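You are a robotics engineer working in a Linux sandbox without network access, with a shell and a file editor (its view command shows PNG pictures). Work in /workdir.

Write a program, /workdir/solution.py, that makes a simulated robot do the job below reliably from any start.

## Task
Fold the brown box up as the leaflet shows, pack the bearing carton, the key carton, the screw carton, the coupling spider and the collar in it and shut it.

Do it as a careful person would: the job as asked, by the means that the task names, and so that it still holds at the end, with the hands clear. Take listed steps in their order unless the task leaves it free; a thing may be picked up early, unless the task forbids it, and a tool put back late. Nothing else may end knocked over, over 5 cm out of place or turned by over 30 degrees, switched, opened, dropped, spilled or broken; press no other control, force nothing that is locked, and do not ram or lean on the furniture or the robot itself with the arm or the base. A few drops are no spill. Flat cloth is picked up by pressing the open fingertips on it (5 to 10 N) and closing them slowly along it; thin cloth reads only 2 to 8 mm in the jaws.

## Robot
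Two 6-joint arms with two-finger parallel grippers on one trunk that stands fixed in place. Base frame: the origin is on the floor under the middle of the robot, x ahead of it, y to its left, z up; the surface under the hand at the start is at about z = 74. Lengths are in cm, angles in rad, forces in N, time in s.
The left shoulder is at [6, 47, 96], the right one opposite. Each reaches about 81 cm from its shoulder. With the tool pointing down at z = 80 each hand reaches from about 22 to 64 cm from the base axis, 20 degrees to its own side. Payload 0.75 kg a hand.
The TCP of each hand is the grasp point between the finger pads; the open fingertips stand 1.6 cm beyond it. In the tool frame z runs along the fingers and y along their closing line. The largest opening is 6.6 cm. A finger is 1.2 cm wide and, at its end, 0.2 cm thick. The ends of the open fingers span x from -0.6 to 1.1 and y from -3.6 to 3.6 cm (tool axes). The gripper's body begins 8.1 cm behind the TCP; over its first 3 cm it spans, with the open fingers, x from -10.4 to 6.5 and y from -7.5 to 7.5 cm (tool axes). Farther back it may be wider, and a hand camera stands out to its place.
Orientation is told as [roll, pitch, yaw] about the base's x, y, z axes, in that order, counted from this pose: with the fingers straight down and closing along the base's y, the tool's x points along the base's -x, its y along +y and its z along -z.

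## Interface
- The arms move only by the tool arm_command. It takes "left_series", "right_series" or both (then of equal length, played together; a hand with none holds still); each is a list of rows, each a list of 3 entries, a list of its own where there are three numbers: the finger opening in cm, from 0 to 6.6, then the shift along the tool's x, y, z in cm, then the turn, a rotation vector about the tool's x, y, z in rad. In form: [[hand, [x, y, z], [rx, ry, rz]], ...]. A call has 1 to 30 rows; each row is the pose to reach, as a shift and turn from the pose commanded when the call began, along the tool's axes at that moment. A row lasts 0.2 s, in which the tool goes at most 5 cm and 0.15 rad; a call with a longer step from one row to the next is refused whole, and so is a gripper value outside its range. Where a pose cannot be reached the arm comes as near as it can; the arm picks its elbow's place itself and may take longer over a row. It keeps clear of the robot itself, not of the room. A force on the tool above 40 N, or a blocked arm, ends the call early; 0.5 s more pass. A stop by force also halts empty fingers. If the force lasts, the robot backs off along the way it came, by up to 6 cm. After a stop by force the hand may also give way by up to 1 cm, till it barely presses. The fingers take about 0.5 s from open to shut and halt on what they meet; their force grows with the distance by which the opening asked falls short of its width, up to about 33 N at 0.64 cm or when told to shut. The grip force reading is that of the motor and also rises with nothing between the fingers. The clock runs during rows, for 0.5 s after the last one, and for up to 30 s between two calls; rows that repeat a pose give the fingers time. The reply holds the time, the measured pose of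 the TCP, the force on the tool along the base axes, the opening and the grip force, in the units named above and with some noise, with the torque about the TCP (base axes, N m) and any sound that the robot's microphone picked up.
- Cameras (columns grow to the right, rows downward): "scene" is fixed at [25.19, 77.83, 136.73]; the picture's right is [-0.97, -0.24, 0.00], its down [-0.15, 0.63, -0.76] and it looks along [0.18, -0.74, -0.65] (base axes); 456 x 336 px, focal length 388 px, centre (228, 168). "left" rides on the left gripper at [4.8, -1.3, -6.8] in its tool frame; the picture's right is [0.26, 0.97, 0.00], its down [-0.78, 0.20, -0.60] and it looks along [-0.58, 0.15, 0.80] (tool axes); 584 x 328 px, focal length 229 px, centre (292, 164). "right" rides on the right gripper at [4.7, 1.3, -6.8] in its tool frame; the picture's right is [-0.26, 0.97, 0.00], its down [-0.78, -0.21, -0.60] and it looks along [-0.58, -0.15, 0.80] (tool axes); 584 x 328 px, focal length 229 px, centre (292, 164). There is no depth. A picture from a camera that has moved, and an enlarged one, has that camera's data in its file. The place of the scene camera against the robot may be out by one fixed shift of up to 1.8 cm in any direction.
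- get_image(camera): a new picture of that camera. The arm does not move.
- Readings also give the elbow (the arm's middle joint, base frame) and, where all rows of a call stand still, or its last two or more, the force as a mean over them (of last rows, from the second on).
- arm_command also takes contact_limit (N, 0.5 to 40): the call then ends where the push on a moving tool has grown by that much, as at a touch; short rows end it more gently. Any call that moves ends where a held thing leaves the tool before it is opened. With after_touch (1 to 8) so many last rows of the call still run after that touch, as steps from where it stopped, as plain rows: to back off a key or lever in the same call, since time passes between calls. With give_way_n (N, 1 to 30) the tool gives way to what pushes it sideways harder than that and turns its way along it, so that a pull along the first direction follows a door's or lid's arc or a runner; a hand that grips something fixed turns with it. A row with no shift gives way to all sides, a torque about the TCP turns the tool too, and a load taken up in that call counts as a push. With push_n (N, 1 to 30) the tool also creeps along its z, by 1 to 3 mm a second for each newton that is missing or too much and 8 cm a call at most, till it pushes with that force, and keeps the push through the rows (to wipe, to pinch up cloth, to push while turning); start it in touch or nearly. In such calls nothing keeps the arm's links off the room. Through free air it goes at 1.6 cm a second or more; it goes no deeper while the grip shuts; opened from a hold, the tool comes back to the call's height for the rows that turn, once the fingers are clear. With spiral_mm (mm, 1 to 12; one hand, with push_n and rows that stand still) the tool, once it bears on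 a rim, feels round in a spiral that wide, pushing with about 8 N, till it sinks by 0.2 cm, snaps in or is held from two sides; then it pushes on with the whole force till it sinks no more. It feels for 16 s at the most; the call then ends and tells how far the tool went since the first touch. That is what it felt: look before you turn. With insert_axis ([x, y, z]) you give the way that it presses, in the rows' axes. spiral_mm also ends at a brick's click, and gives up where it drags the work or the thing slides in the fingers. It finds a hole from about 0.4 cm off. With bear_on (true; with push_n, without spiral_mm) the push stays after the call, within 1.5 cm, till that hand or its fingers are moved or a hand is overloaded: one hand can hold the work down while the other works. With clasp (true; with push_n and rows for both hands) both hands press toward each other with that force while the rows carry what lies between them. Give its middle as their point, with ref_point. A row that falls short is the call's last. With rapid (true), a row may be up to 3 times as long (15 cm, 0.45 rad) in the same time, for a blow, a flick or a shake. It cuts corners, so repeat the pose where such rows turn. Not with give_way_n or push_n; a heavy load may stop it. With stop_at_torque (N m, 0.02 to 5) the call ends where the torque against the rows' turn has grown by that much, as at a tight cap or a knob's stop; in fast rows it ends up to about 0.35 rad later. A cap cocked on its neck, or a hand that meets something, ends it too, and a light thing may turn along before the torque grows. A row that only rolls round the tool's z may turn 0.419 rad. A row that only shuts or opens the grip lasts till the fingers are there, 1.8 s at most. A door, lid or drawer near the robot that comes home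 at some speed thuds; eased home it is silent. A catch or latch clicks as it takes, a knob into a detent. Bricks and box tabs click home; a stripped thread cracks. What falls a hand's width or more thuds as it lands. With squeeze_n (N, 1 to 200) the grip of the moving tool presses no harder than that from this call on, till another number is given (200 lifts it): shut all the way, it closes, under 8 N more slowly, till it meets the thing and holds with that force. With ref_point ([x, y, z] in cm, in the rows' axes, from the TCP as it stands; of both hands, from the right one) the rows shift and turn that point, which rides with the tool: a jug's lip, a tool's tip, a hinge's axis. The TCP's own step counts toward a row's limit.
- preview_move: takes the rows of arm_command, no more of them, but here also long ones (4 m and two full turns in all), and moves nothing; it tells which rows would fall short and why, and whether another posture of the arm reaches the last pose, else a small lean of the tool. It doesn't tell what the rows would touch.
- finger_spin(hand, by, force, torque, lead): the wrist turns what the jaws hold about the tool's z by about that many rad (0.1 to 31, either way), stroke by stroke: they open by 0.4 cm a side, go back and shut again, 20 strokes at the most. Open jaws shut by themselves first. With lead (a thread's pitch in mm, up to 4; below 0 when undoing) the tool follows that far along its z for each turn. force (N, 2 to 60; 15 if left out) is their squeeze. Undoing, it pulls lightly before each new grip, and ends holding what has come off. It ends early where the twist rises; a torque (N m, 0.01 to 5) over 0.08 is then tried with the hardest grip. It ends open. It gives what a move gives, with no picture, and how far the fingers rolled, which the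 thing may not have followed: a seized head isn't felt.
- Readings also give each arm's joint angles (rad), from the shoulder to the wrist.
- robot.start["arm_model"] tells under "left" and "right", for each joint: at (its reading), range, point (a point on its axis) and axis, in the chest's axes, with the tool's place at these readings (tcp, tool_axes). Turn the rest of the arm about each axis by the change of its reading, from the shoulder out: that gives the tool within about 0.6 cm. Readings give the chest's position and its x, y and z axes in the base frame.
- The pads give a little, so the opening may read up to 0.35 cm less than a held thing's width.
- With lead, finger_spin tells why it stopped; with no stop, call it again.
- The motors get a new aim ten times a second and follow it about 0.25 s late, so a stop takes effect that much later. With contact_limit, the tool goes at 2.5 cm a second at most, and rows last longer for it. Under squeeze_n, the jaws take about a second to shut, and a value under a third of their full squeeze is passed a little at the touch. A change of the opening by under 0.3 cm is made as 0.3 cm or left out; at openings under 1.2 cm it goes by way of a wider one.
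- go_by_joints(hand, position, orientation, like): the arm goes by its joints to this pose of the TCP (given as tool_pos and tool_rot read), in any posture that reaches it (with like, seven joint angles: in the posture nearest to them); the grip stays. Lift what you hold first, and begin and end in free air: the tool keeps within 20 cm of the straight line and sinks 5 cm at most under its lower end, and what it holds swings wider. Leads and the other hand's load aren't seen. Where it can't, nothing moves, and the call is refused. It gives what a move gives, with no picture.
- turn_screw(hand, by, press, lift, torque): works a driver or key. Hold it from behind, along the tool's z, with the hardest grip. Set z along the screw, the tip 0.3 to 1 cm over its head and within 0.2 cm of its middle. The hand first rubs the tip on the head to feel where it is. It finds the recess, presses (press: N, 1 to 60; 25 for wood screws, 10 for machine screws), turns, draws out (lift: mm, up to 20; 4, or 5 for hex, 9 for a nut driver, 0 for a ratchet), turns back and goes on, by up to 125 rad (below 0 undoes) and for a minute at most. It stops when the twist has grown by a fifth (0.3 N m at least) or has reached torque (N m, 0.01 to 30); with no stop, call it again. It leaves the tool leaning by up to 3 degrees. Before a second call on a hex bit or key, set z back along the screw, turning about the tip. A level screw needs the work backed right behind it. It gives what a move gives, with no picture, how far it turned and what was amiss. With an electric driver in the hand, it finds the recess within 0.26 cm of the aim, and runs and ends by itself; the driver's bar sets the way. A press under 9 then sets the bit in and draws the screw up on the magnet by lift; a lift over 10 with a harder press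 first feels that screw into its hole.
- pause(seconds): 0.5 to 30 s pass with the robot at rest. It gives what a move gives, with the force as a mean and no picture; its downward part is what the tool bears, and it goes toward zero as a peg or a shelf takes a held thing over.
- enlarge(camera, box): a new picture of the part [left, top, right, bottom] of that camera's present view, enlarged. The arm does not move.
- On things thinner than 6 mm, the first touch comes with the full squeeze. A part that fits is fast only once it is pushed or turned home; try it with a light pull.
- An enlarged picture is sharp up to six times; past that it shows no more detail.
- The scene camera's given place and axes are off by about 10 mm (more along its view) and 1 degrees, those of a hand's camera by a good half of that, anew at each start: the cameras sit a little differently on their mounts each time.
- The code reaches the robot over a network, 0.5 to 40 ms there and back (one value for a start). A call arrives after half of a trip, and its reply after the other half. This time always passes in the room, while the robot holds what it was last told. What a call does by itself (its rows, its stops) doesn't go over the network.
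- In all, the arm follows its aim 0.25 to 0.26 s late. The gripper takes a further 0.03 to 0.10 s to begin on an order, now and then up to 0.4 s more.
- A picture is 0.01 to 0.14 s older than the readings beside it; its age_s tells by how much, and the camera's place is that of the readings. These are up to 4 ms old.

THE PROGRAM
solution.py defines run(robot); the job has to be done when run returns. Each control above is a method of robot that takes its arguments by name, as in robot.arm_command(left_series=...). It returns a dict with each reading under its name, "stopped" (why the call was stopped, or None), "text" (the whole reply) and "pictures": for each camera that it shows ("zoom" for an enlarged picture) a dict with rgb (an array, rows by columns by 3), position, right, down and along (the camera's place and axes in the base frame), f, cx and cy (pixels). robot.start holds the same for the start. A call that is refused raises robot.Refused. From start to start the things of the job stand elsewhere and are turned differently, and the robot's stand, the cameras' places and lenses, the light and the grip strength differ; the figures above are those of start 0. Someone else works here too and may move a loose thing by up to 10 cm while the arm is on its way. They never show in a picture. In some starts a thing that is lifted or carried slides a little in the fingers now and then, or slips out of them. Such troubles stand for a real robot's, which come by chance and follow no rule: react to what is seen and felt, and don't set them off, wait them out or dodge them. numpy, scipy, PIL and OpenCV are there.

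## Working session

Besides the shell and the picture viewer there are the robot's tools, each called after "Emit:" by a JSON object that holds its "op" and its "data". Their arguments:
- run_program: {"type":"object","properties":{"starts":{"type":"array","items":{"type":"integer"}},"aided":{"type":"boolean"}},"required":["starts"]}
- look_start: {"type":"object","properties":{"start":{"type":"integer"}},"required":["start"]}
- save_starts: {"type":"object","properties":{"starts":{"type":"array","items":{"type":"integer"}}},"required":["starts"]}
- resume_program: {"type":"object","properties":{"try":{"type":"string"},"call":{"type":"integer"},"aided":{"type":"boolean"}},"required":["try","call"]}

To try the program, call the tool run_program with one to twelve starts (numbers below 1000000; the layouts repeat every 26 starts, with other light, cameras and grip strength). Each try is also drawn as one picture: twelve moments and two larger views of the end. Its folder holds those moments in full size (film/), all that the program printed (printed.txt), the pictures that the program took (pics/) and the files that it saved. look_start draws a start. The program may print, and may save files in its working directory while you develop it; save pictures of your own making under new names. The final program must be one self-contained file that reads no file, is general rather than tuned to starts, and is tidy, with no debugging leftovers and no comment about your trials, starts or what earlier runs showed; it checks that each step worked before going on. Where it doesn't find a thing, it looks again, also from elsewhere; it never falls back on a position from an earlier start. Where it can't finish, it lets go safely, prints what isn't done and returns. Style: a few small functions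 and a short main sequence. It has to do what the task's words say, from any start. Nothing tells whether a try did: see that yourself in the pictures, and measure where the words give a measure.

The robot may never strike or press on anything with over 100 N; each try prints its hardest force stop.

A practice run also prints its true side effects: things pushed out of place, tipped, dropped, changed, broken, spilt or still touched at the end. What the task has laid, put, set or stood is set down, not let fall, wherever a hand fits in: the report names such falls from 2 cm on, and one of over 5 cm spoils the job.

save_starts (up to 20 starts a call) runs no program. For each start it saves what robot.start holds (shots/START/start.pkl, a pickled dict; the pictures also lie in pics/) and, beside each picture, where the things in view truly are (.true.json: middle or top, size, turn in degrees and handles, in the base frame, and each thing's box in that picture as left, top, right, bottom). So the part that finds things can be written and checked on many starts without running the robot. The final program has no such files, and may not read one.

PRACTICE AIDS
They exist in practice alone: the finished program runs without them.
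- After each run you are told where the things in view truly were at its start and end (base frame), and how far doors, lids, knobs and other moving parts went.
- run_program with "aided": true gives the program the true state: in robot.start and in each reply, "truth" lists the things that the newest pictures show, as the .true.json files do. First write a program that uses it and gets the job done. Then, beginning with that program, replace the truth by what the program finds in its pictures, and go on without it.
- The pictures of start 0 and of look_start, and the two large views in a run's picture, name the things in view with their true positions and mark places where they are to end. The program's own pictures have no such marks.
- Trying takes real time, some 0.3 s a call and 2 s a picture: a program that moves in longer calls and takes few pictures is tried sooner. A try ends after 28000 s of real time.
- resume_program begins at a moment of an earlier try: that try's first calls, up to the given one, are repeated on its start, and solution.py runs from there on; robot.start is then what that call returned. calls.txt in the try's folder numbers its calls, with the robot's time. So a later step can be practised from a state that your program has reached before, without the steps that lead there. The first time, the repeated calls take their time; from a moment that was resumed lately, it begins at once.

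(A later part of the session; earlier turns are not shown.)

```bash
cd /workdir; cat src/30_sight.py src/32_look.py
```

```text
# --------------------------------------------------------------------------------------- sight

STAND_FRONT, STAND_TOP = 19.0, 83.3
FINGER = np.array([(x, y, z) for z, xs, ys in (
    (1.6, (-0.1, 0.8), (0, 0.15)), (-3.4, (-2.2, 1.7), (0.35, 2.3)),
    (-4.9, (-2.7, 2.7), (0.45, 2.6)), (-8.1, (-1.9, 1.9), (0.6, 2.6))) for x in xs for y in ys])


def edge_points(spacing, along=0.0, outward=0.0, off_face=0.0):
    """Points on the edges of both faces of each panel, nudged by the given amounts."""
    flat = {}
    for name, panel in PANELS.items():
        corners, rim = np.array([(*corner, 0) for corner in panel.outline]), []
        for a, b in zip(corners, np.roll(corners, -1, 0)):
            nudge = along * unit(b - a) + outward * np.cross(unit(b - a), UP)
            rim += list(np.linspace(a, b, int(np.linalg.norm(b - a) / spacing) + 1, False) + nudge)
        flat[name] = np.vstack([rim + face * (CARD / 2 + off_face) * UP for face in (1, -1)])
    return flat


def carried_by(name, hinge):
    return name is not None and (name == hinge or carried_by(PANELS[name].parent, hinge))


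CORNERS = edge_points(3.0)
CORNER_SPLITS = np.cumsum([len(points) for points in CORNERS.values()])[:-1]
EDGES = [edge_points(0.2, *nudge) for nudge in 0.01 * np.eye(4, 3, -1)]
MOVES_WITH = np.repeat([[carried_by(name, hinge) for hinge in PANELS] for name in PANELS],
                       [len(points) for points in EDGES[0].values()], 0)


def grown(mask, pixels):
    """The mask widened, or narrowed, by so many pixels."""
    disc = cv2.getStructuringElement(cv2.MORPH_ELLIPSE, (2 * abs(pixels) + 1,) * 2)
    return (cv2.dilate if pixels > 0 else cv2.erode)(mask.astype(np.uint8), disc) > 0


def filled(shape, clouds):
    """A mask of the convex hulls of these clouds of pixels."""
    mask = np.zeros(shape, np.uint8)
    for cloud in clouds:
        cv2.fillConvexPoly(mask, cv2.convexHull((16 * cloud).astype(np.int32)), 1, shift=4)
    return mask > 0


def halved(image):
    return cv2.resize(np.float32(image), None, fx=0.5, fy=0.5, interpolation=cv2.INTER_AREA)


def sample(image, pixels, outside=0):
    return ndimage.map_coordinates(image, pixels.T[::-1], order=0, cval=outside)


class View:
    """A picture from a hand's camera, sorted into card, background and hidden parts."""

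    def __init__(self, arm, picture):
        eye, camera = camera_frame(picture)
        axes = camera @ arm.seat[1].T
        self.encoders = arm.joints(Pose(eye + axes @ (FINGERTIP - arm.seat[0]), axes, arm.width))
        self.arm, self.opening, self.shape = arm, arm.width, picture['rgb'].shape[:2]
        self.focal, self.centre = picture['f'], np.array([picture['cx'], picture['cy']]) - 0.5
        self.locate(arm.offsets, arm.mount)
        self.measure_colours(picture['rgb'])
        fingers = filled(self.shape, self.finger_pixels())
        self.fingers = grown(grown(grown(fingers, 22) & (self.light < 0.5), -2), 5)
        self.grid = np.indices(self.shape).transpose(1, 2, 0)[..., ::-1]
        behind_stand = self.on_level(self.grid, STAND_TOP)[..., 0] < STAND_FRONT
        self.hidden = self.fingers | behind_stand | grown(grown(self.light < 0.2, -3), 6)
        self.card = ((self.warmth > -0.17) & (self.warmth < 0.45) & ~self.hidden
                     & (np.abs(self.green - 0.12 * self.warmth) < 0.06))
        self.ground = (self.warmth < -0.33) & (self.light > 0.25) & ~self.hidden
        self.votes = halved(1.0 * self.card - self.ground)
        self.shade = halved(self.card * np.clip((0.72 - self.light) / 0.15, -1, 1))
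        self.edges, self.normals = self.trace_edges()

    def locate(self, offsets, mount):
        self.tcp, self.hand = self.arm.chain(self.encoders + offsets)[:2]
        self.eye = self.tcp + self.hand @ (self.arm.seat[0] + mount[:3])
        self.axes = self.hand @ turn(mount[3:]) @ self.arm.seat[1]

    def pixels(self, points):
        seen = (points - self.eye) @ self.axes
        return seen[..., :2] / np.maximum(seen[..., 2:], 0.5) * self.focal + self.centre

    def finger_pixels(self):
        corners = FINGER + [0, self.opening / 2, 0]
        return self.pixels(self.tcp + np.array([corners, corners * [1, -1, 1]]) @ self.hand.T)

    def on_level(self, pixels, height):
        rays = np.insert((pixels - self.centre) / self.focal, 2, 1, -1) @ self.axes.T
        return self.eye + rays * (height - self.eye[2]) / np.minimum(rays[..., 2:], -0.01)

    def measure_colours(self, rgb):
        """Brightness and two shades of colour, all against the lit card.

        The grey mat, which never glares, tells roughly how the card looks to this camera.
        """
        self.rgb = cv2.GaussianBlur(rgb.astype(np.float32), (0, 0), 0.8)
        red, green, blue = np.moveaxis(np.log(self.rgb + 8), 2, 0)
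        light, warmth, green = self.rgb.mean(2), red - blue, green - (red + blue) / 2
        shades, shade = np.dstack([light, warmth, green]), self.arm.card_shade
        glaring = self.rgb[..., 0] > 248
        mat = (light > 75) & (light < 210) & (warmth < shade[1] - 0.3) & (np.abs(green) < 0.06)
        if mat.mean() > 0.05:
            shade = np.median(shades[mat], 0) * [1.32, 1, 1] + [0, 0.59, 0.06]
        card = (light > 90) & (np.abs(shades - shade)[..., 1:] < [0.17, 0.07]).all(2) & ~glaring
        if card.mean() > 0.03:
            shade = np.median(shades[card], 0)
        shades[glaring & (light > 205) & (warmth > 0.1), 1:] = shade[1:]
        self.light, self.arm.card_shade = light / shade[0], shade
        self.warmth, self.green = np.moveaxis(shades - shade, 2, 0)[1:]

    def trace_edges(self):
        """Points where the card borders on the background, and the outward directions there."""
        warm = self.warmth > -0.27
        border = warm & grown(~warm, 1) & grown(self.card, 2) & grown(self.ground, 3) & ~self.hidden
        points = np.argwhere(border[3:-3, 3:-3])[:, ::-1] + 3.0
        smooth = cv2.GaussianBlur(self.warmth, (0, 0), 1.2)
        normals = -np.c_[sample(np.gradient(smooth, axis=1), points), sample(np.gradient(smooth, axis=0), points)]
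        normals /= np.linalg.norm(normals, axis=1, keepdims=True) + 1e-9
        steps = np.arange(-2.5, 3.6, 0.5)
        across = points[:, None] + steps[:, None] * normals[:, None]
        tint = self.rgb[..., 0] - np.exp(self.arm.card_shade[1] - 0.3) * self.rgb[..., 2]
        fall = np.maximum(-np.diff(ndimage.map_coordinates(tint, across.T[::-1], order=1).T), 1e-3) ** 2
        return points + (fall @ steps[1:] / fall.sum(1))[:, None] * normals, normals

    def agreement(self, corners, upright=()):
        """How well a box with these corners covers card, and its upright panels shaded card."""
        pixels = dict(zip(PANELS, np.split(self.pixels(corners) / 2 - 0.25, CORNER_SPLITS)))
        return (self.votes[filled(self.votes.shape, pixels.values())].sum()
                + self.shade[filled(self.shade.shape, map(pixels.get, upright))].sum())

    def outline(self, box, edges):
        """The numbers, pixels and outward directions of the edge points on the box's outline."""
        points, along, outward, off_face = edges
        sight = points - self.eye
        facing = [((nudged - points) * sight).sum(1) > 0 for nudged in (outward, off_face)]
        kept = np.flatnonzero((facing[0] != facing[1]) & ~sample(self.hidden, self.pixels(points), True))
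        pixels = self.pixels(points[kept])
        normals = (self.pixels(along[kept]) - pixels)[:, ::-1] * [1, -1]
        away = self.pixels((outward + off_face - points)[kept]) - pixels
        normals *= (np.sign((normals * away).sum(1)) / (np.linalg.norm(normals, axis=1) + 1e-12))[:, None]
        body = filled(self.shape, np.split(self.pixels(box.to_base(box.folded(CORNERS))), CORNER_SPLITS))
        free = ~sample(body, pixels + 2 * normals) & ~sample(body, pixels + 4 * normals)
        return kept[free], pixels[free], normals[free]

    def match(self, box, edges, scale):
        """Pairs seen edges with the outline: the points' numbers, the misses and their weights."""
        numbers, pixels, normals = self.outline(box, edges)
        drawn, seen = np.c_[pixels, 2 * scale * normals], np.c_[self.edges, 2 * scale * self.normals]
        distance, nearest = cKDTree(seen).query(drawn, distance_upper_bound=4 * scale)
        self.found, self.expected = (distance < 2.2).sum(), len(distance)
        near = np.isfinite(distance)
        numbers, self.targets, self.across = numbers[near], self.edges[nearest[near]], normals[near]
        self.marks = box.from_base(edges[0][numbers])
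        self.weights = 1 / (1 + (distance[near] / (1.5 * scale)) ** 2)
        return numbers, ((self.targets - pixels[near]) * self.across).sum(1)

    def slopes(self, points):
        """How far the matched points move across the outline for each cm that they move."""
        return np.stack([((self.pixels(points + step) - self.pixels(points)) * self.across).sum(1) * 100
                         for step in 0.01 * np.eye(3)], 1)


def fit(box, views, loose=(), scales=(10, 10, 6, 6, 4, 4, 2, 2, 1, 1, 1), place_play=(3, 3, 10),
        camera_play=(0.05, 0.002)):
    """Fits the box's place, its folds and the cameras to the edges; returns the share found."""
    play = np.r_[place_play, [20 if name in loose else 0.3 for name in PANELS],
                 np.tile(np.repeat(camera_play, 3), len(views))]
    moved, first = np.zeros(len(play)), 3 + len(PANELS)
    for scale in scales:
        edges, frames = [box.to_base(box.folded(flat)) for flat in EDGES], box.panel_frames()
        pivots = box.to_base([frames[name][0] @ [*p.pivot, 0] + frames[name][1] for name, p in PANELS.items()])
        hinges = box.lid_side * np.array([box.axes @ frames[name][0] @ [*p.axis, 0] for name, p in PANELS.items()])
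        system, wanted = np.diag(play ** -2.0), -moved / play ** 2
        for i, view in enumerate(views):
            numbers, misses = view.match(box, edges, scale)
            points = edges[0][numbers]
            slopes, rows = view.slopes(points), np.zeros((len(points), len(play)))
            rows[:, :3] = np.c_[slopes[:, :2], np.radians(np.cross(points - pivots[0], slopes)[:, 2])]
            rows[:, 3:first] = MOVES_WITH[numbers] * np.radians(
                np.cross(points, slopes) @ hinges.T + slopes @ np.cross(pivots, hinges).T)
            rows[:, first + 6 * i:][:, :6] = -np.c_[slopes, np.cross(points - view.eye, slopes)]
            weighted = rows.T * view.weights ** 2 / (6 * scale)
            system, wanted = system + weighted @ rows, wanted + weighted @ misses
        step = np.linalg.solve(system, wanted)
        moved += step
        box.place += step[:3]
        box.folds = dict(zip(PANELS, list(box.folds.values()) + step[3:first]))
        for view, change in zip(views, step[first:].reshape(-1, 6)):
            view.eye, view.axes = view.eye + change[:3], turn(change[3:]) @ view.axes
    return sum(view.found for view in views) / max(sum(view.expected for view in views), 100)


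def search(box, views, places):
    """Puts the box at the best of these places, given with the lid's side."""
    corners = box.folded(CORNERS)

    def score(place):
        return sum(view.agreement(Box(place[:3], place[3]).to_base(corners)) for view in views)

    *box.place[:], box.lid_side = max(places, key=score)


def recognise(box, views, loose):
    """Refines the expected place and folds, trying the loose panels at all angles."""
    def score(folds):
        other = box.copy()
        other.folds.update(folds)
        corners = other.to_base(other.folded(CORNERS))
        upright = [panel for name in folds if name.endswith(' ear') for panel in (name, PANELS[name].parent)]
        return (sum(view.agreement(corners, upright) for view in views)
                - 0.3 * sum(abs(fold - box.folds[name]) for name, fold in folds.items()))

    def angles(name):
        return box.folds[name], *range(-56 if name.endswith(' ear') else 0, 97, 8)

    for _ in range(2):
        for names in [loose] if len(loose) < 3 else zip(loose):
            box.folds.update(max((dict(zip(names, folds)) for folds in product(*map(angles, names))), key=score))
        fit(box, views, (), (10, 10, 6, 4, 2, 1))
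    return fit(box, views, loose, (4, 4, 3, 2, 2, 1, 1, 1))


# ------------------------------------------------------------------------------------- looking

def looking(arm, point, heading, distance, tilt=0.0, roll=0.0):
    """A pose whose camera sees the point beyond the open fingers, facing along the heading."""
    axes = Rotation.from_euler('xyz', [roll, tilt, heading], degrees=True).as_matrix() * [-1, 1, -1]
    sight = [4.4, -1.3 * arm.side, -8.4] + distance * np.array([-0.33, 0.09 * arm.side, 0.94])
    return Pose(point - axes @ sight, axes, OPEN)


def resting(arm):
    return Pose(np.array([32.0, 42.0 * arm.side, TABLE + 24]), np.diag([-1.0, 1.0, -1.0]), OPEN)


def take_view(rig, arm):
    return View(arm, rig.robot.get_image(camera=arm.name)['pictures'][arm.name])


def around(box, distance, step, angle):
    shifts, turns = np.arange(-distance, distance + 0.1, step), np.arange(-angle, angle + 1, 5 * step)
    return [(*(box.place + change), box.lid_side) for change in product(shifts, shifts, turns)]


def spot_blank(box, view):
    """Matches the flat blank in one view, however far off the camera is, and returns it or None."""
    anywhere = [product(range(24, 55, 3), range(-30, 31, 3), range(-90, 90, 15), [side]) for side in (1, -1)]
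    for places in (around(box, 0, 1, 0), around(box, 9, 1.5, 15), *anywhere):
        seen = box.copy()
        view.locate(view.arm.offsets, view.arm.mount)
        search(seen, [view], places)
        share = fit(seen, [view], (), (20, 20, 12, 12, 8, 8, 5, 3, 2, 1, 1, 1), camera_play=(1.5, 0.06))
        if share > 0.8 and view.found > 200:
            return seen
    return None


def spot_fingertips(views):
    """The pixels of the two fingertips in the views of one hand."""
    dark = np.float32(np.median([view.light for view in views], 0) < 0.6)
    tips = []
    for corners in views[0].finger_pixels():
        x, y = corners[0].astype(int)
        drawn = np.float32(filled(dark.shape, [corners])[y - 12:y + 24, x - 18:x + 18])
        misfit = cv2.matchTemplate(dark[y - 26:y + 38, x - 32:x + 32], drawn, cv2.TM_SQDIFF)
        tips.append(corners[0] + cv2.minMaxLoc(misfit)[2] - 14)
    return np.array(tips)


def adjust(rig, box, views, fingertips):
    """Fits joint offsets, camera mounts and the blank's place; returns the views that agree."""
    play = np.tile(np.repeat([0.06, 0.06, 0.4, 0.01], 3), 2)

    def misses(values):
        box.place[:] = values[24:]
        for arm, (offsets, mount) in zip(rig.arms, values[:24].reshape(2, 2, 6).copy()):
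            arm.offsets, arm.mount = offsets, mount
        for view in views:
            view.locate(view.arm.offsets, view.arm.mount)
            yield (((view.pixels(box.to_base(view.marks)) - view.targets) * view.across).sum(1) * view.weights)[::4]
            if view.arm in fingertips:
                yield (view.finger_pixels()[:, 0] - fingertips[view.arm]).ravel()

    values = np.concatenate([np.r_[arm.offsets, arm.mount] for arm in rig.arms] + [box.place])
    values = least_squares(lambda x: np.concatenate([*misses(x), 2 * x[:24] / play]), values, max_nfev=6).x
    errors = [np.sqrt(np.mean(miss ** 2)) for miss in misses(values) if len(miss) > 4]
    for arm in rig.arms:
        arm.aim = arm.pose()
    return [view for view, error in zip(views, errors) if error < max(1.5, max(errors) / 2)]


def settle(rig, box, views):
    """Adjusts everything, leaving out views that disagree, and tells whether enough remained."""
    own = {arm: [view for view in views if view.arm is arm] for arm in rig.arms}
    if min(map(len, own.values())) < 7:
        return False
    agreeing = adjust(rig, box, views, {arm: spot_fingertips(own[arm]) for arm in own})
    return agreeing == views or settle(rig, box, agreeing)


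def viewpoints(arm, box, count):
    """Varied poses from which this hand sees the blank."""
    poses = []
    for along, heading, distance, tilt, roll in 2 * qmc.Halton(5, scramble=False).random(400) - 1:
        point = box.to_base([0, 7 + 20 * along, 0])
        pose = looking(arm, point, 180 * heading, 34 + 8 * distance, 25 * tilt, 25 * roll)
        x, y, z = pose.tip
        if arm.reaches(pose, 0.2) and 22 < x < 50 and y * arm.side > -12 and z > TABLE + 16:
            poses.append(pose)
    return sorted(poses[:count], key=lambda pose: arm.joints(pose)[5])


def calibrate(rig):
    """Finds the flat blank and learns from its outline where the hands and cameras truly are."""
    box = Box([36, 0, 0], 1)
    for aside in (6, 15, 10):
        views = []
        for arm in rig.arms:
            rig.travel({other: resting(other) for other in rig.arms})
            poses, looks = [looking(arm, [36, aside * arm.side, TABLE], 0, 40)], 0
            while poses:
                rig.travel({arm: poses.pop(0)})
                rig.restate(arm)
                view = take_view(rig, arm)
                seen = spot_blank(box, view)
                if seen:
                    box = box if views else seen
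                    views.append(view)
                    adjust(rig, box, views, {})
                looks += 1
                if looks == 1:
                    poses = viewpoints(arm, box, 12)
        if settle(rig, box, views):
            return box
    raise Failed('the flat box was not found')


def overlooking(arm, point, distance, more=0.0):
    """A pose from which the hand sees the point from its own side, turned by so much more."""
    for tilt, aside in product(range(0, -31, -5), range(0, 10, 3)):
        pose = looking(arm, np.add(point, [0, aside * arm.side, 0]), -90 * arm.side + more, distance, tilt)
        if arm.reaches(pose, 0.1):
            return pose
    return resting(arm)


def stand_back(rig, box, more=0.0):
    """Takes each hand to where it has a good view of its end of the box."""
    for arm in rig.arms:
        rig.rise(arm, 10)
    rig.travel({arm: overlooking(arm, box.to_base([0, v, 0]), 33 + more / 4, more)
                for arm, v in zip(rig.ends(box), (22, -11))})


def look(rig, box, *loose):
    """Stands back and measures where the box lies and how far the loose panels are folded."""
    for more in (0, 25, -15):
        stand_back(rig, box, more)
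        views = [take_view(rig, arm) for arm in rig.arms]
        for places in (around(box, 0, 1, 0), around(box, 12, 1.5, 30)):
            seen = box.copy()
            search(seen, views, places)
            share = recognise(seen, views, loose)
            if share > 0.7:
                box.place, box.folds = seen.place, seen.folds
                return share
    raise Failed('the box was not recognised')


def glance(rig, box, arm):
    """Checks from close by that the box has not moved, and refines its place for this hand."""
    view, seen = take_view(rig, arm), box.copy()
    share = fit(seen, [view], (), (6, 4, 3, 2, 2, 1, 1), place_play=(0.3, 0.3, 0.5), camera_play=(0.01, 0.001))
    if share > 0.55:
        box.place = seen.place
    elif share < 0.35 and view.expected > 120:
        raise Failed('the box is not where it was')
    return share, view.expected


def approach(rig, box, arm, pose, height=9.0):
    """Brings the hand over a pose, with a last glance at the box between the open fingers."""
    rig.hover(arm, pose._replace(width=OPEN), height)
    glance(rig, box, arm)
    if pose.width < OPEN:
        rig.move(arm, arm.aim._replace(width=pose.width))


def let_go(rig):
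    """Opens the hands, lifts them off the work and frees their grip of any limit."""
    for arm in rig.arms:
        arm.aim, arm.laden = arm.pose(), False
        free = arm.aim._replace(width=min(arm.width + 2, OPEN))
        for pose in (free, shifted(free, 5 * (UP - free.axes[:, 2]))):
            with suppress(Blocked):
                rig.play({arm: arm.straight([pose], 1.5, 0.1)}, wait=3, squeeze_n=200)


def until(rig, box, goal, done, step, loose=(), tries=4):
    """Repeats a step until a look at the box shows that it has worked."""
    while not done():
        if not tries:
            raise Failed(f'could not {goal}')
        tries -= 1
        try:
            step()
        except Failed as trouble:
            print(f'While trying to {goal}: {trouble}')
            let_go(rig)
        look(rig, box, *loose)
```

```bash
cd /workdir; cat src/35_hold.py src/40_crease.py
```

```text
# ------------------------------------------------------------------------------------- holding

def check_card(arm, what):
    if not 0.08 < arm.width < 0.6:
        raise Failed(f'the {what} is not between the fingers')


def pin(rig, box, arm, spot, lean, camera, force=21.0):
    """Holds the flat card down with the shut hand, which leans toward v."""
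    def pressing():
        pose = box.pose([*spot, CARD], [0, sin(lean), -cos(lean)], [0, camera, 0], 0, -force * UP)
        return pose._replace(tip=pose.tip + 0.45 * np.sign(pose.axes[2, 0]) * pose.axes[:, 0])

    approach(rig, box, arm, pressing())
    rig.land(arm, pressing())
    rig.move(arm, pressing())


def steady(rig, box, arm):
    """Holds the box down by its far wall."""
    def astride():
        return box.pose([8.15, -3.5, 3.3], [0, sin(32), -cos(32)], [0, 1, 0], 2.4)

    approach(rig, box, arm, astride())
    rig.move(arm, astride(), astride()._replace(width=0), wait=4)
    check_card(arm, 'wall')
    rig.move(arm, astride()._replace(width=0, push=-6 * UP))


def withdraw(rig, box, arm):
    """Lets go of the wall and clears the way for the lid."""
    pose = shifted(arm.aim, 0)._replace(width=2.4)
    rig.move(arm, pose, wait=3)
    rig.move(arm, backed_off(pose, 4), shifted(pose, box.axes @ [0, -15, 8]))


def leaning(arm, tip, camera):
    """The most upright pose of the shut hand that reaches this point."""
    away = unit((tip - arm.shoulder) * [1, 1, 0])
    for lean in range(8, 42, 2):
        z = sin(lean) * away - cos(lean) * UP
        y = unit(np.cross(z, camera))
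        pose = Pose(tip, np.c_[np.cross(y, z), y, z], 0)
        if arm.reaches(pose, 0.05):
            break
    return shifted(pose, (tip[2] - lowest(pose)) * UP)


def drag(rig, box, goal):
    """Slides the box along the table under the fingertips of both hands."""
    lid_spot = next((spot for spot in ([0, 25, CARD], [3, 25, CARD], [3, 21, CARD])
                     if box.to_base(spot)[0] > 28 and abs(box.to_base(spot)[1]) < 24), [3, 17, CARD])
    floor_spot = [0, -7, CARD]
    if box.folds['front wall'] > 45:
        lid_spot, floor_spot = [0, 22, CARD], [0.7, 0.2, CARD]
    back, front = rig.ends(box)
    grips = (back, lid_spot, (0, back.side, 0)), (front, floor_spot, (-1, 0, 0))
    for arm, spot, camera in grips:
        approach(rig, box, arm, leaning(arm, box.to_base(spot), camera))
        rig.land(arm, leaning(arm, box.to_base(spot), camera))
    places = np.linspace(box.place, goal, int(np.abs((goal - box.place) * [1.5, 1.5, 0.6]).max()) + 4)
    paths = {}
    for arm, spot, camera in grips:
        poses = [leaning(arm, Box(place, box.lid_side).to_base(spot), camera) for place in places]
        way = poses[-1].tip - poses[0].tip
        way /= max(np.linalg.norm(way), 1.0)
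        press = 7 + 4 * np.linalg.norm(way) - 2 * way @ unit(poses[0].tip - arm.shoulder)
        paths[arm] = ([poses[0]._replace(push=-press * UP)] * 2
                      + [pose._replace(push=5 * way - press * UP) for pose in poses + poses[-1:] * 2]
                      + poses[-1:])
    box.place = goal.copy()
    rig.play(paths)


def bring(rig, box, x, y, leeway=1.0, v=0.0):
    """Lays the box square at a place that suits the next step; it matters most at this v."""
    goal = Box([x, y * box.lid_side, 0], box.lid_side)

    def there():
        miss = box.to_base([0, v, 0]) - goal.to_base([0, v, 0])
        return (np.abs([*miss[:2], box.place[2]]) < leeway * np.array([0.9, 1.2, 3.5])).all()

    until(rig, box, 'slide the box into reach', there, partial(drag, rig, box, goal.place), tries=7)


def bring_between_hands(rig, box, leeway):
    """Lays the box where both hands reach into it, with its lid clear of the tools on the left."""
    bring(rig, box, 33, -5.5 if box.lid_side > 0 else 0, leeway)


# ------------------------------------------------------------------------------------ creasing

# For each panel: the box's place and leeway, the hand (0 on the lid's side), a point of the hinge,
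# the way outward, its length, and the camera's side and the hand's tilt for lifting and swinging.
Layout = namedtuple('Layout', 'station hand hinge outward length lifting swinging')
LAYOUTS = {
    'near side': Layout((40.6, -8, 1), 1, (-8.15, -1.5), (-1, 0), 4.85, (0, -1, 10), (0, 1, -25)),
    'far side': Layout((33.3, -8.5, 1), 1, (8.15, -1.5), (1, 0), 4.85, (0, -1, 10), (0, 1, -25)),
    'inner wall': Layout((34, -8, 3), 1, (0, -14.12), (0, -1), 4.38, (-1, 0, 10), None),
    'far wing': Layout((34, -8, 1.5), 0, (7.7, 24), (1, 0), 4.1, (0, 1, 10), (0, -1, -22)),
    'near wing': Layout((40, -14, 1), 0, (-7.7, 24), (-1, 0), 4.1, (0, 1, 10), (0, -1, -18)),
    'flap': Layout((39, -14, 2), 0, (0, 29.75), (0, 1), 3.97, (1, 0, 10), (1, 0, 5)),
}


class Crease:
    """Poses of a hand that is open across a panel's hinge.

    Points and forces are (outward from the hinge, up from the table).
    """

    def __init__(self, box, layout, stance):
        self.box, self.tilt = box, stance[2]
        self.hinge, self.camera = np.array([*layout.hinge, 0.0]), np.array([*stance[:2], 0.0])
        self.plane = np.array([[*layout.outward, 0.0], UP])

    def pose(self, point, roll, width=OPEN, push=(0, 0)):
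        """The outer fingertip is at the point, and the hand is rolled in over the hinge."""
        across, square = np.array([[cos(roll), sin(roll)], [sin(roll), -cos(roll)]]) @ self.plane
        fingers = cos(self.tilt) * square - sin(self.tilt) * self.camera
        camera = cos(self.tilt) * self.camera + sin(self.tilt) * square
        tip = self.hinge + point @ self.plane - width / 2 * across - 0.45 * np.sign(self.tilt) * camera
        return self.box.pose(tip, fingers, camera, width, push @ self.plane)

    def outer_tip(self, pose):
        corner = pose.tip + 0.45 * np.sign(self.tilt) * pose.axes[:, 0]
        tips = corner + np.outer([-0.5, 0.5], pose.width * pose.axes[:, 1])
        return max((self.box.from_base(tips) - self.hinge) @ self.plane.T, key=lambda tip: tip[0])


def outside(fold, radius):
    """A point on a panel's outer face."""
    return radius * np.array([cos(fold), sin(fold)]) + CARD / 2 * np.array([sin(fold), 1 - cos(fold)])


def pinch_up(rig, box, name, force):
    """Lifts a flat panel a little by one fingertip pressed against its edge.

    The other fingertip bears on the card behind the hinge and slides toward it meanwhile,
    so that its friction keeps up the pinch.
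    """
    layout = LAYOUTS[name]
    arm, crease = rig.ends(box)[layout.hand], Crease(box, layout, layout.lifting)
    length, width = layout.length, layout.length + 0.9

    def standing(lift, gap=0.0, push=(-4, -force)):
        return crease.pose((length + gap, max(lift, 0)), bearing([width, lift - CARD]), width, push)

    def pinching(fold):
        span = outside(fold, length) + [0.1, 0.05 - CARD]
        pose = crease.pose(outside(fold, length), bearing(span), np.linalg.norm(span), (-6, -force))
        return pose._replace(width=length - min(0.3 * fold, 1.2))

    bring(rig, box, *layout.station, layout.hinge[1])
    approach(rig, box, arm, standing(-0.4, 0.7))
    rig.land(arm, standing(-0.4, 0.7))
    rig.move(arm, standing(-0.4, 0.7, (0, -1)), standing(-0.4, -0.7, (0, -1)), step=0.3)
    crease.hinge += (crease.outer_tip(arm.pose())[0] - length) * crease.plane[0]
    rig.move(arm, standing(-0.3))
    rig.move(arm, standing(0.05), swing=0.012)
    rig.move(arm, pinching(0), squeeze_n=24, wait=3)
    rig.move(arm, *map(pinching, (1, 2, 3, 4, *range(6, 43, 3))), wait=8)
    rig.move(arm, crease.pose((length + 0.7, 2.0), 10), squeeze_n=200)
    box.folds[name] = 15


def swing_over(rig, box, name, pinned, most, force, lean=4):
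    """Takes a lifted edge on the finger's face, swings the panel over and lets the crease set."""
    layout = LAYOUTS[name]
    arm, crease = rig.ends(box)[layout.hand], Crease(box, layout, layout.swinging)

    def pushing(fold, push=5.0):
        roll, width = np.interp(fold, [40, 130], [-4, -lean]), np.interp(fold, [60, 120], [OPEN, 2.5])
        if fold < 80:
            depth = np.interp(fold, [14, 45], [0.9, 1.1]) * np.array([cos(80), sin(80)])
            return crease.pose(outside(fold, layout.length) - depth, roll, width, (-push, 0))
        return crease.pose(outside(fold, layout.length - 1.1), roll, width, (-push * sin(fold), push * cos(fold)))

    def beside():
        return crease.pose((layout.length + 0.7, 0), -4)

    bring(rig, box, *layout.station[:2], 2.5, layout.hinge[1])
    pin(rig, box, rig.ends(box)[1 - layout.hand], *pinned)
    approach(rig, box, arm, beside())
    rig.land(arm, beside())
    rig.move(arm, shifted(beside(), 0.1 * UP), *map(pushing, np.linspace(12, 40, 8)))
    rig.move(arm, *map(pushing, np.linspace(45, 90, 8)))
    rig.move(arm, *map(pushing, np.linspace(95, most, 8)), pushing(most, force))
    rig.robot.pause(seconds=10)
    rig.move(arm, *[pushing(fold, 0) for fold in np.linspace(most, 80, 6)], crease.pose((2, 9), -4), wait=0)
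    box.folds[name] = 0.6 * most


def lift_edge(rig, box, name):
    forces = [19, 17, 21, 14] * 3
    until(rig, box, f'lift the {name}', lambda: box.folds[name] > 9,
          lambda: pinch_up(rig, box, name, forces.pop(0)), (name,), len(forces))


def fold_up(rig, box, name, wanted, swings):
    """Folds a panel till it stays at the wanted angle, by these swings, each firmer than the last."""
    def step():
        lift_edge(rig, box, name)
        swing_over(rig, box, name, *swings.pop(0))

    loose = tuple(other for other in PANELS if carried_by(other, name))
    until(rig, box, f'fold the {name}', lambda: box.folds[name] > wanted, step, loose, len(swings))


def fold_sides(rig, box):
    for name, u in (('near side', 1), ('far side', -1)):
        fold_up(rig, box, name, 87, [(((u, 3), -36, -1), 150, force) for force in (17, 20, 23, 24)])


def fold_lid_edges(rig, box):
    pinned = (0, 17.5), 36, 1
    for name, most in (('far wing', 147), ('near wing', 152)):
        fold_up(rig, box, name, 86, [(pinned, most + more, 8) for more in (0, 5, 10, 10)])
    fold_up(rig, box, 'flap', 54, [(pinned, most, 6, 20) for most in (108, 114, 120, 120)])
```

```bash
cd /workdir; cat src/60_parts.py src/70_pack.py
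```

```text
# --------------------------------------------------------------------------------------- parts

def blueness(light, warmth, green):
    return np.maximum(-1.2 - 1.3 * warmth, -2.5 * light * (warmth + 0.45) - 0.6)


def greenness(light, warmth, green):
    return np.minimum(2.3 * green * np.maximum(1.3 * light, 1) - 0.25, -2 * warmth)


def orangeness(light, warmth, green):
    return np.minimum(1.6 * light * warmth - 0.2, 1.2 - 5 * np.abs(green))


def redness(light, warmth, green):
    return -0.5 - 2 * green


def blackness(light, warmth, green):
    """Blackened steel is dark, or violet where it shines."""
    dark = 0.8 - 1.8 * light - 3 * np.abs(green + 0.08) * (light > 0.2) - np.maximum(warmth + 0.25, 0)
    violet = np.minimum(11 * (0.12 * warmth - green) - 0.3, 0.8 - 3 * np.abs(warmth + 0.48))
    return np.maximum(dark, np.minimum(violet, 1.3 - light))


# A part's shape is a bar of this size, repeated at each turn after which it looks the same. Then
# its width in the fingers, its place (u, v) in the box, the fingers' line there, and its colour.
Part = namedtuple('Part', 'bar symmetry width slot closing colour')
PARTS = {
    'bearing carton': Part((5.2, 5.2, 1.8), 90, 5.2, (-2.9, 4.4), (1, 0, 0), blueness),
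    'key carton': Part((5.6, 3.6, 1.8), 180, 3.6, (0.0, -3.8), (1, 0, 0), greenness),
    'screw carton': Part((5.0, 4.0, 2.0), 180, 4.0, (3.5, 4.5), (1, 0, 0), orangeness),
    'coupling spider': Part((4.4, 1.0, 1.6), 60, 4.2, (-4.6, -1.6), (0, 1, 0), redness),
    'collar': Part((3.9, 1.1, 1.6), 30, 4.0, (4.5, -1.6), (0, 1, 0), blackness),
}


def bars(name):
    """The corners of the bars that make up a part, from the middle of its foot."""
    corners = np.array(list(product((-0.5, 0.5), (-0.5, 0.5), (0, 1)))) * PARTS[name].bar
    return np.array([corners @ about_z(np.radians(yaw)) for yaw in range(0, 180, PARTS[name].symmetry)])


BARS = {name: bars(name) for name in PARTS}


def part_corners(name, place):
    return BARS[name] @ about_z(np.radians(place[3])).T + place[:3]


def ground_at(box, point):
    """The height of the card or the table under a point."""
    u, v, _ = box.from_base(point)
    return TABLE + CARD * (abs(u) < 8.2 and -8.7 < v < 30)


def in_work_area(x, y):
    """Whether a place is within reach and not among the other job's things on the left."""
    return 20 < x < 78 and -54 < y < np.interp(x, [33, 50], [28, 54])


def fit_part(view, name, place, blob):
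    """Lays a part's shape over a blob of its colour; returns how well it fits, and its place."""
    covered = filled(view.shape, [view.grid[blob]])
    votes = cv2.GaussianBlur(np.float32(~view.fingers * (1.6 * covered + 0.6 * blob - 1)), (0, 0), 1.2)

    def shape(other):
        return filled(view.shape, view.pixels(part_corners(name, other)))

    turns = range(0, PARTS[name].symmetry, 15)
    for step in (0.8, 0.5, 0.3, 0.2, 0.1, 0.05):
        changes = product((0, -step, step), (0, -step, step), [0], turns if step > 0.3 else (0, -20 * step, 20 * step))
        place = max((place + change for change in changes), key=lambda other: votes[shape(other)].sum())
    drawn = shape(place)
    spill = (blob & ~grown(drawn, 2)).sum() / blob.sum()
    unseen = sample(view.fingers, view.pixels(part_corners(name, place)), True).mean()
    coloured = blob[drawn].mean() / (0.33 if name.endswith('carton') else 0.6)
    return min(covered[drawn].mean(), coloured) - 2 * spill - unseen, place


def spot_part(view, box, name):
    """How well the best match of a part in this view fits, and its place (x, y, z, yaw)."""
    colour, height = PARTS[name].colour(view.light, view.warmth, view.green), PARTS[name].bar[2]
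    matches = [(0, None)]
    for threshold in (-0.3, -0.15, 0, 0.2, 0.4):
        labels = ndimage.label(grown(grown((colour > threshold) & ~view.fingers, 1), -1))[0]
        for number in np.flatnonzero(np.bincount(labels[colour > 0.25])[1:] > 40) + 1:
            blob = labels == number
            middle = view.on_level(view.grid[blob].mean(0), TABLE + height / 2)
            place = np.array([*middle[:2], ground_at(box, middle), 0])
            size = filled(view.shape, view.pixels(part_corners(name, place))).sum()
            nearby = in_work_area(*middle[:2]) and np.linalg.norm(middle - view.eye) < 46
            if nearby and 0.2 * size < blob.sum() < 1.6 * size:
                matches.append(fit_part(view, name, place, blob))
    return max(matches, key=lambda match: match[0])


# ------------------------------------------------------------------------------------- packing

SEARCH_POINTS = [(57, 16), (57, -12), (57, 32), (57, -28), (57, 2), (66, -16), (66, 16), (46, 28), (46, -24),
                 (52, 44), (52, -40), (46, 6), (46, -6), (32, 16), (32, -24), (32, 1), (32, -1)]
GRIP_HEIGHT = 0.45


def find_parts(rig, box):
    """Looks into the box and over the table till all parts are found; returns their places."""
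    qualities, places = dict.fromkeys(PARTS, 0.75), {}
    for x, y in (box.place[:2], *SEARCH_POINTS):
        unsure = [name for name in PARTS if qualities[name] < 0.86]
        if not unsure:
            break
        arm, other = rig.arms[::1 if y > 0 else -1]
        rig.travel({arm: overlooking(arm, [x, y, TABLE], 30), other: resting(other)})
        view = take_view(rig, arm)
        for name in unsure:
            quality, place = spot_part(view, box, name)
            if quality and in_place(box, name, place):
                quality += 0.1
            if quality > qualities[name]:
                qualities[name], places[name] = quality, place
    return places


def wall_distance(box, points):
    """How far these points are, seen from above, from the standing panels."""
    rim = box.to_base(box.folded(EDGES[0]))
    return cKDTree(rim[rim[:, 2] > TABLE + 3, :2]).query(np.array(points)[:, :2])[0]


def wall_room(box, pose):
    """The gap between the fingers and the walls, at the height of the rim."""
    corners = FINGER[:8] + [0, pose.width / 2, 0] - FINGERTIP
    fingers = box.from_base(pose.tip + np.array([corners, corners * [1, -1, 1]]) @ pose.axes.T)
    low, high = fingers[:, :4], fingers[:, 4:]
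    beyond = np.abs(low + (high - low) * (5 - low[..., 2:]) / (high - low)[..., 2:])[..., :2].max(2) - 8.15
    return (-beyond if ground_at(box, pose.tip) > TABLE else beyond).min()


def hand_corners(pose):
    """The outermost points of the hand: its bracket, its camera and the ends of its rail."""
    return pose.tip + np.array([[-11.5, 0, -11], [6.5, 0, -9], [0, 7.5, -10], [0, -7.5, -10]]) @ pose.axes.T


def part_distance(name, place, points):
    beyond = np.abs((points - place[:3]) @ about_z(np.radians(place[3])))[:, :2]
    return np.linalg.norm(np.maximum(beyond - [PARTS[name].bar[0] / 2, PARTS[name].width / 2], 0), axis=1)


def gripping(tip, heading, lean, camera, width):
    """The fingers on both sides of the heading and leaning toward it; camera is 1 for ahead."""
    ahead = np.array([cos(heading), sin(heading), 0])
    y, z = camera * np.cross(ahead, UP), sin(lean) * ahead - cos(lean) * UP
    return Pose(np.array(tip, float), np.c_[np.cross(y, z), y, z], width)


def backed_off(pose, distance):
    return shifted(pose, -distance * pose.axes[:, 2])


def setting_down(box, arm, name, grip):
    """The cost and the pose of the best way to set a part, held by this grip, in its place."""
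    part, pitch, choices = PARTS[name], np.degrees(np.arcsin(grip.axes[2, 0])), [(np.inf, grip)]
    tip, across = box.to_base([*part.slot, CARD + GRIP_HEIGHT]), bearing(box.axes @ part.closing)
    for tilt, side, skew in product(range(-9, 10, 3), (90, -90), (0, -15, 15, -30, 30) if part.symmetry < 90 else [0]):
        pose = gripping(tip, across + side + skew, pitch + tilt, 1, part.width)
        if arm.reaches(pose, 0.04) and arm.reaches(shifted(pose, 7 * UP), 0.04):
            room = min(0.4, wall_room(box, pose), *np.max(hand_corners(pose)[:, ::2] - [STAND_FRONT, STAND_TOP], 1) - 2)
            choices.append((2 * abs(tilt) + 40 * (0.4 - room), pose._replace(width=0)))
    return min(choices, key=lambda choice: choice[0])


def best_grip(rig, box, name, places):
    """The cost, arm and pose of the handiest grip; there is no arm if the part is too far off."""
    part, place, choices = PARTS[name], places[name], [(np.inf, None, None)]
    for arm, heading, camera in product(rig.arms, place[3] + np.arange(0, 360, part.symmetry), (1, -1)):
        for lean in range(0, 17, 4):
            pose = gripping(place[:3] + GRIP_HEIGHT * UP, heading, lean, camera, min(part.width + 1.8, OPEN))
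            if arm.reaches(pose, 0.05) and arm.reaches(backed_off(pose, 9), 0.05):
                tips = pose.tip + np.outer([-0.5, 0.5], pose.width * pose.axes[:, 1])
                room = min([1.2, wall_room(box, pose) + 0.5]
                           + [part_distance(other, places[other], tips).min() for other in set(places) - {name}])
                overhang = max(hand_corners(pose)[0, 0] - place[0] - 7, 0)
                cost = lean + 50 * (1.2 - room) + 10 * overhang + setting_down(box, arm, name, pose)[0]
                choices.append((cost, arm, pose))
    return min(choices, key=lambda choice: choice[0])


def slide_nearer(rig, name, place):
    """Draws a far part into easy reach under the fingertips."""
    top = place[:3] + PARTS[name].bar[2] * UP
    arm, other = sorted(rig.arms, key=lambda arm: np.linalg.norm(top - arm.shoulder))
    goal = np.array([50.0, 16.0 * arm.side, top[2]])
    poses = [gripping(top + 0.2 * UP, bearing(top - arm.shoulder), lean, -1, 2.6) for lean in range(0, 45, 2)]
    pose = next((pose for pose in poses if arm.reaches(pose, 0.03)), poses[-1])
    push = 5 * unit(goal - top) - 12 * UP
    rig.travel({other: resting(other)})
    rig.hover(arm, pose, 6)
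    rig.move(arm, shifted(pose, UP), wait=0)
    rig.move(arm, pose, pose._replace(push=-12 * UP), step=0.4)
    rig.move(arm, pose._replace(push=push), shifted(pose, goal - top)._replace(push=push), step=1.0)


def lower(rig, arm, *poses):
    """Lowers the hand through the poses, and tells whether nothing was in its way."""
    for pose in poses:
        rig.move(arm, pose, step=0.6)
        if arm.pose().tip[2] > pose.tip[2] + 0.9:
            return False
    return True


def pick_up(rig, box, arm, name, place, grip):
    """Takes a last look at a part and grips it; returns the grip as it was made."""
    part, other = PARTS[name], rig.arms[arm.side > 0]
    rig.travel({other: resting(other)})
    above = backed_off(grip, 8.5)._replace(width=OPEN)
    rig.hover(arm, above, above.tip[2] - TABLE)
    quality, seen = spot_part(take_view(rig, arm), box, name)
    if quality < 0.5 or np.linalg.norm(seen[:2] - place[:2]) > 2:
        raise Failed(f'the {name} is not where it was')
    twist = (seen[3] - place[3] + part.symmetry / 2) % part.symmetry - part.symmetry / 2
    grip = Pose(seen[:3] + GRIP_HEIGHT * UP, about_z(np.radians(twist) * (name != 'collar')) @ grip.axes, grip.width)
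    rig.move(arm, backed_off(grip, 6), wait=0)
    if not lower(rig, arm, backed_off(grip, 3.2), grip):
        raise Failed(f'the fingers do not get down beside the {name}')
    rig.move(arm, grip._replace(width=0), squeeze_n=16, wait=4)
    if not 1.5 < arm.width < part.width + 0.6:
        raise Failed(f'the {name} is not in the fingers')
    return grip


def carry(rig, box, arm, pose):
    """Carries a part to above this pose, no higher than the other parts and the walls demand."""
    steps = [arm.aim, *arm.by_joints(pose)]
    heights = np.interp(wall_distance(box, [step.tip for step in steps]), [6, 11], [7.5, 3.9])
    dips = [3.3 * np.linalg.norm((step.axes @ arm.aim.axes.T)[2, :2]) for step in steps]
    heights = TABLE + np.maximum.accumulate(heights) + dips
    steps = [shifted(step, (z - step.tip[2]) * UP) for step, z in zip(steps, heights)]
    rig.play({arm: arm.straight(steps, 2, 0.12)})
    rig.restate(arm)


def set_down(rig, box, arm, pose):
    """Carries the held part to a pose, and tells whether it got all the way down."""
    carry(rig, box, arm, pose)
    if arm.width < 1:
        raise Failed('the part slipped out of the fingers')
    return lower(rig, arm, shifted(pose, 3.3 * UP), pose)


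def put_in(rig, box, arm, name, grip):
    """Sets the part that is held by this grip in its place in the box, or else puts it back."""
    arm.laden = True
    placed = set_down(rig, box, arm, setting_down(box, arm, name, grip)[1])
    if not placed:
        set_down(rig, box, arm, grip._replace(width=0))
    arm.laden = False
    rig.move(arm, arm.aim._replace(width=arm.width + 0.6), squeeze_n=200, wait=2)
    if not placed:
        raise Failed(f'something is in the way of the {name}')


def in_place(box, name, place):
    """Whether a part lies in its own place, clear of where the wings and the flap go in."""
    u, v, _ = box.from_base(part_corners(name, place)).T
    clear = -7.6 < u.min() and u.max() < 7.25 and -7.55 < v.min()
    return clear and np.linalg.norm(box.from_base(place[:3])[:2] - PARTS[name].slot) < 1.3


def pack(rig, box):
    """Puts the parts in, the handiest first, and looks at all of them after each."""
    places, tried, laid, packed = {}, [], set(), set()

    def all_in():
        bring_between_hands(rig, box, 2.5 if tried else 1)
        places.clear()
        places.update(find_parts(rig, box))
        for name in laid & set(places):
            (packed.add if in_place(box, name, places[name]) else packed.discard)(name)
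        return packed == set(PARTS)

    def step():
        loose = [name for name in places if name not in packed]
        if not loose:
            raise Failed('not found: ' + ', '.join(set(PARTS) - packed))
        astray = [name for name in loose if places[name][2] > TABLE]
        grips = {name: best_grip(rig, box, name, places) for name in astray or loose}
        name = min(grips, key=lambda name: grips[name][0])
        arm, grip = grips[name][1:]
        tried.append(name)
        if arm is None or not astray and tried.count(name) % 4 == 0:
            slide_nearer(rig, name, places[name])
        else:
            grip = pick_up(rig, box, arm, name, places[name], grip)
            laid.discard(name)
            put_in(rig, box, arm, name, grip)
            laid.add(name)
            packed.add(name)

    until(rig, box, 'pack the parts', all_in, step, tries=20)
```

```bash
cd /workdir; cat dev/mk.py; cat dev/t7.py 2>/dev/null; cat dev/t8.py; ls dev; cat sum; cat oo; cat dev/pst.py; cat dev/ed.py
```

```text
"""mk.py experiment [run-prefix checkpoint]"""
import sys,glob,base64,pickle
src=''.join(open(f).read() for f in sorted(glob.glob('/workdir/src/*.py')))
if len(sys.argv)>1:
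    res=None
    if len(sys.argv)>3:
        f=sorted(glob.glob(f'/workdir/runs/{sys.argv[2]}*/cp_{sys.argv[3]}.pkl'),key=len)[0]; res=base64.b64encode(open(f,'rb').read()); print('resume',f.split('/')[-2],'call',pickle.load(open(f,'rb'))['n'])
    src+=open('/workdir/dev/h.py').read()+f'RESUME={res!r}\n'+open('/workdir/dev/t0.py').read()+open(f'/workdir/dev/{sys.argv[1]}.py').read()
open('/workdir/solution.py','w').write(src.rstrip('\n')+'\n')
LAST='lid'

LOUD=('swing_back','lay_open','raise_back')
def _pause(s,seconds):
    if inspect.stack(0)[1].function=='swing_back' and not MOCK:
        s.zoom(s.rig.arms[0].aim.tip*[0,0,0]+[39,-10*s.side,84],22); print('top',s.news(),s.true['back wall'],'back wall' in s.fresh)
    return s.__getattr__('pause')(seconds=seconds)
Spy.pause=_pause
an.py
casts.py
cl.py
cols.py
e1.py
e2.py
e3.py
e4.py
e5.py
e6.py
e7.py
e8.py
e9.py
ed.py
geo.py
h.py
inbox.py
kin.py
lay.py
lib0.py
mk.py
mock.py
one.py
pk.py
plan.py
pst.py
recal.py
relook.py
show.py
t0.py
t1.py
t2.py
t3.py
t4.py
t5.py
t6.py
t7.py
t8.py
tparts.py
v.py
#!/bin/bash
# short digest of a run
p=${1:-$(ls runs | tail -1 | cut -c1-3)}
for d in runs/$p*; do echo "== $d $(grep CHECK $d/out.txt | cut -d' ' -f3 | tr '\n' ' ')"
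grep -E 'LOOK.*[a-z] -?[0-9]+/' $d/out.txt | sed -e 's/ trim .*//' -e 's/.* err [^ ]* [^ ]* [^ ]* //' -e 's/ [nf]fe .* [nf]be .*//' -e 's/?//g' | tr '\n' ','; echo
grep -E 'While|   at |MISSING|tilt[1-9]|FAIL|LOOK 0.[0-8]|Error|File' $d/out.txt | sed -e 's/While trying to //' -e 's/"pick_up:c,p=[^"]*", //' -e 's/ (the readings.*//' -e 's/the force on the tool passed its limit//' -e 's/ trim .*//' | cut -c1-170 | head -${2:-14}
grep -E 'SLIDE|PUT' $d/out.txt | awk '{printf "%s %s %s %s; ", $2=="PUT"?"":"slide",$3,$2=="PUT"?$6:$4,$2=="PUT"?$7:$5}'; echo; done
#!/bin/sh
p=${1:-$(ls runs | tail -1 | cut -c1-3)}
for d in $(ls -d runs/$p 2>/dev/null || ls -d runs/$p*); do echo == $d; grep -v CHECK $d/out.txt | grep -E "${2:-.}" | sed -e 's/ trim .*//' -e 's/While trying to //' -e 's/"pick_up:c,p=[^"]*", //' | cut -c1-${3:-170}; done
import glob,re,sys,collections
T=collections.defaultdict(list)
for d in sorted(glob.glob('/workdir/runs/*')):
    if not int(sys.argv[1])<=int(d.split('/')[-1][:3])<=int(sys.argv[2]) or not glob.glob(d+'/out.txt'): continue
    c=collections.Counter(); done=set()
    for l in open(d+'/out.txt'):
        m=re.search(r'LOOK.* err \S+ \S+ \S+ (ns|fs|iw|fwg|nwg|flap) (-?\d+)/',l)
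        if m and m[1] not in done:
            c[m[1]]+=1
            if int(m[2])>9: done.add(m[1])
    for k,v in c.items(): T[k].append(v)
for k,v in T.items(): print(k,*v)
def sub(f,a,b):
    import glob; f=glob.glob('/workdir/src/'+f+'*')[0] if f[0].isdigit() else f
    s=open(f).read(); assert s.count(a)==1,(f,a,s.count(a)); open(f,'w').write(s.replace(a,b))
def redef(f,name,text):
    """replace a def/class/method by name"""
    import glob,re; f=glob.glob('/workdir/src/'+f+'*')[0]; s=open(f).read()
    m=list(re.finditer(r'^( *)(def|class) '+name+r'\b',s,re.M)); assert len(m)==1,(name,len(m)); m=m[0]
    e=re.compile(r'\n+(?=^ {0,%d}\S)|\n*\Z'%len(m[1]),re.M).search(s,m.end())
    open(f,'w').write(s[:m.start()]+text.strip('\n')+s[e.start():] if text else s[:m.start()]+s[e.end():])
```

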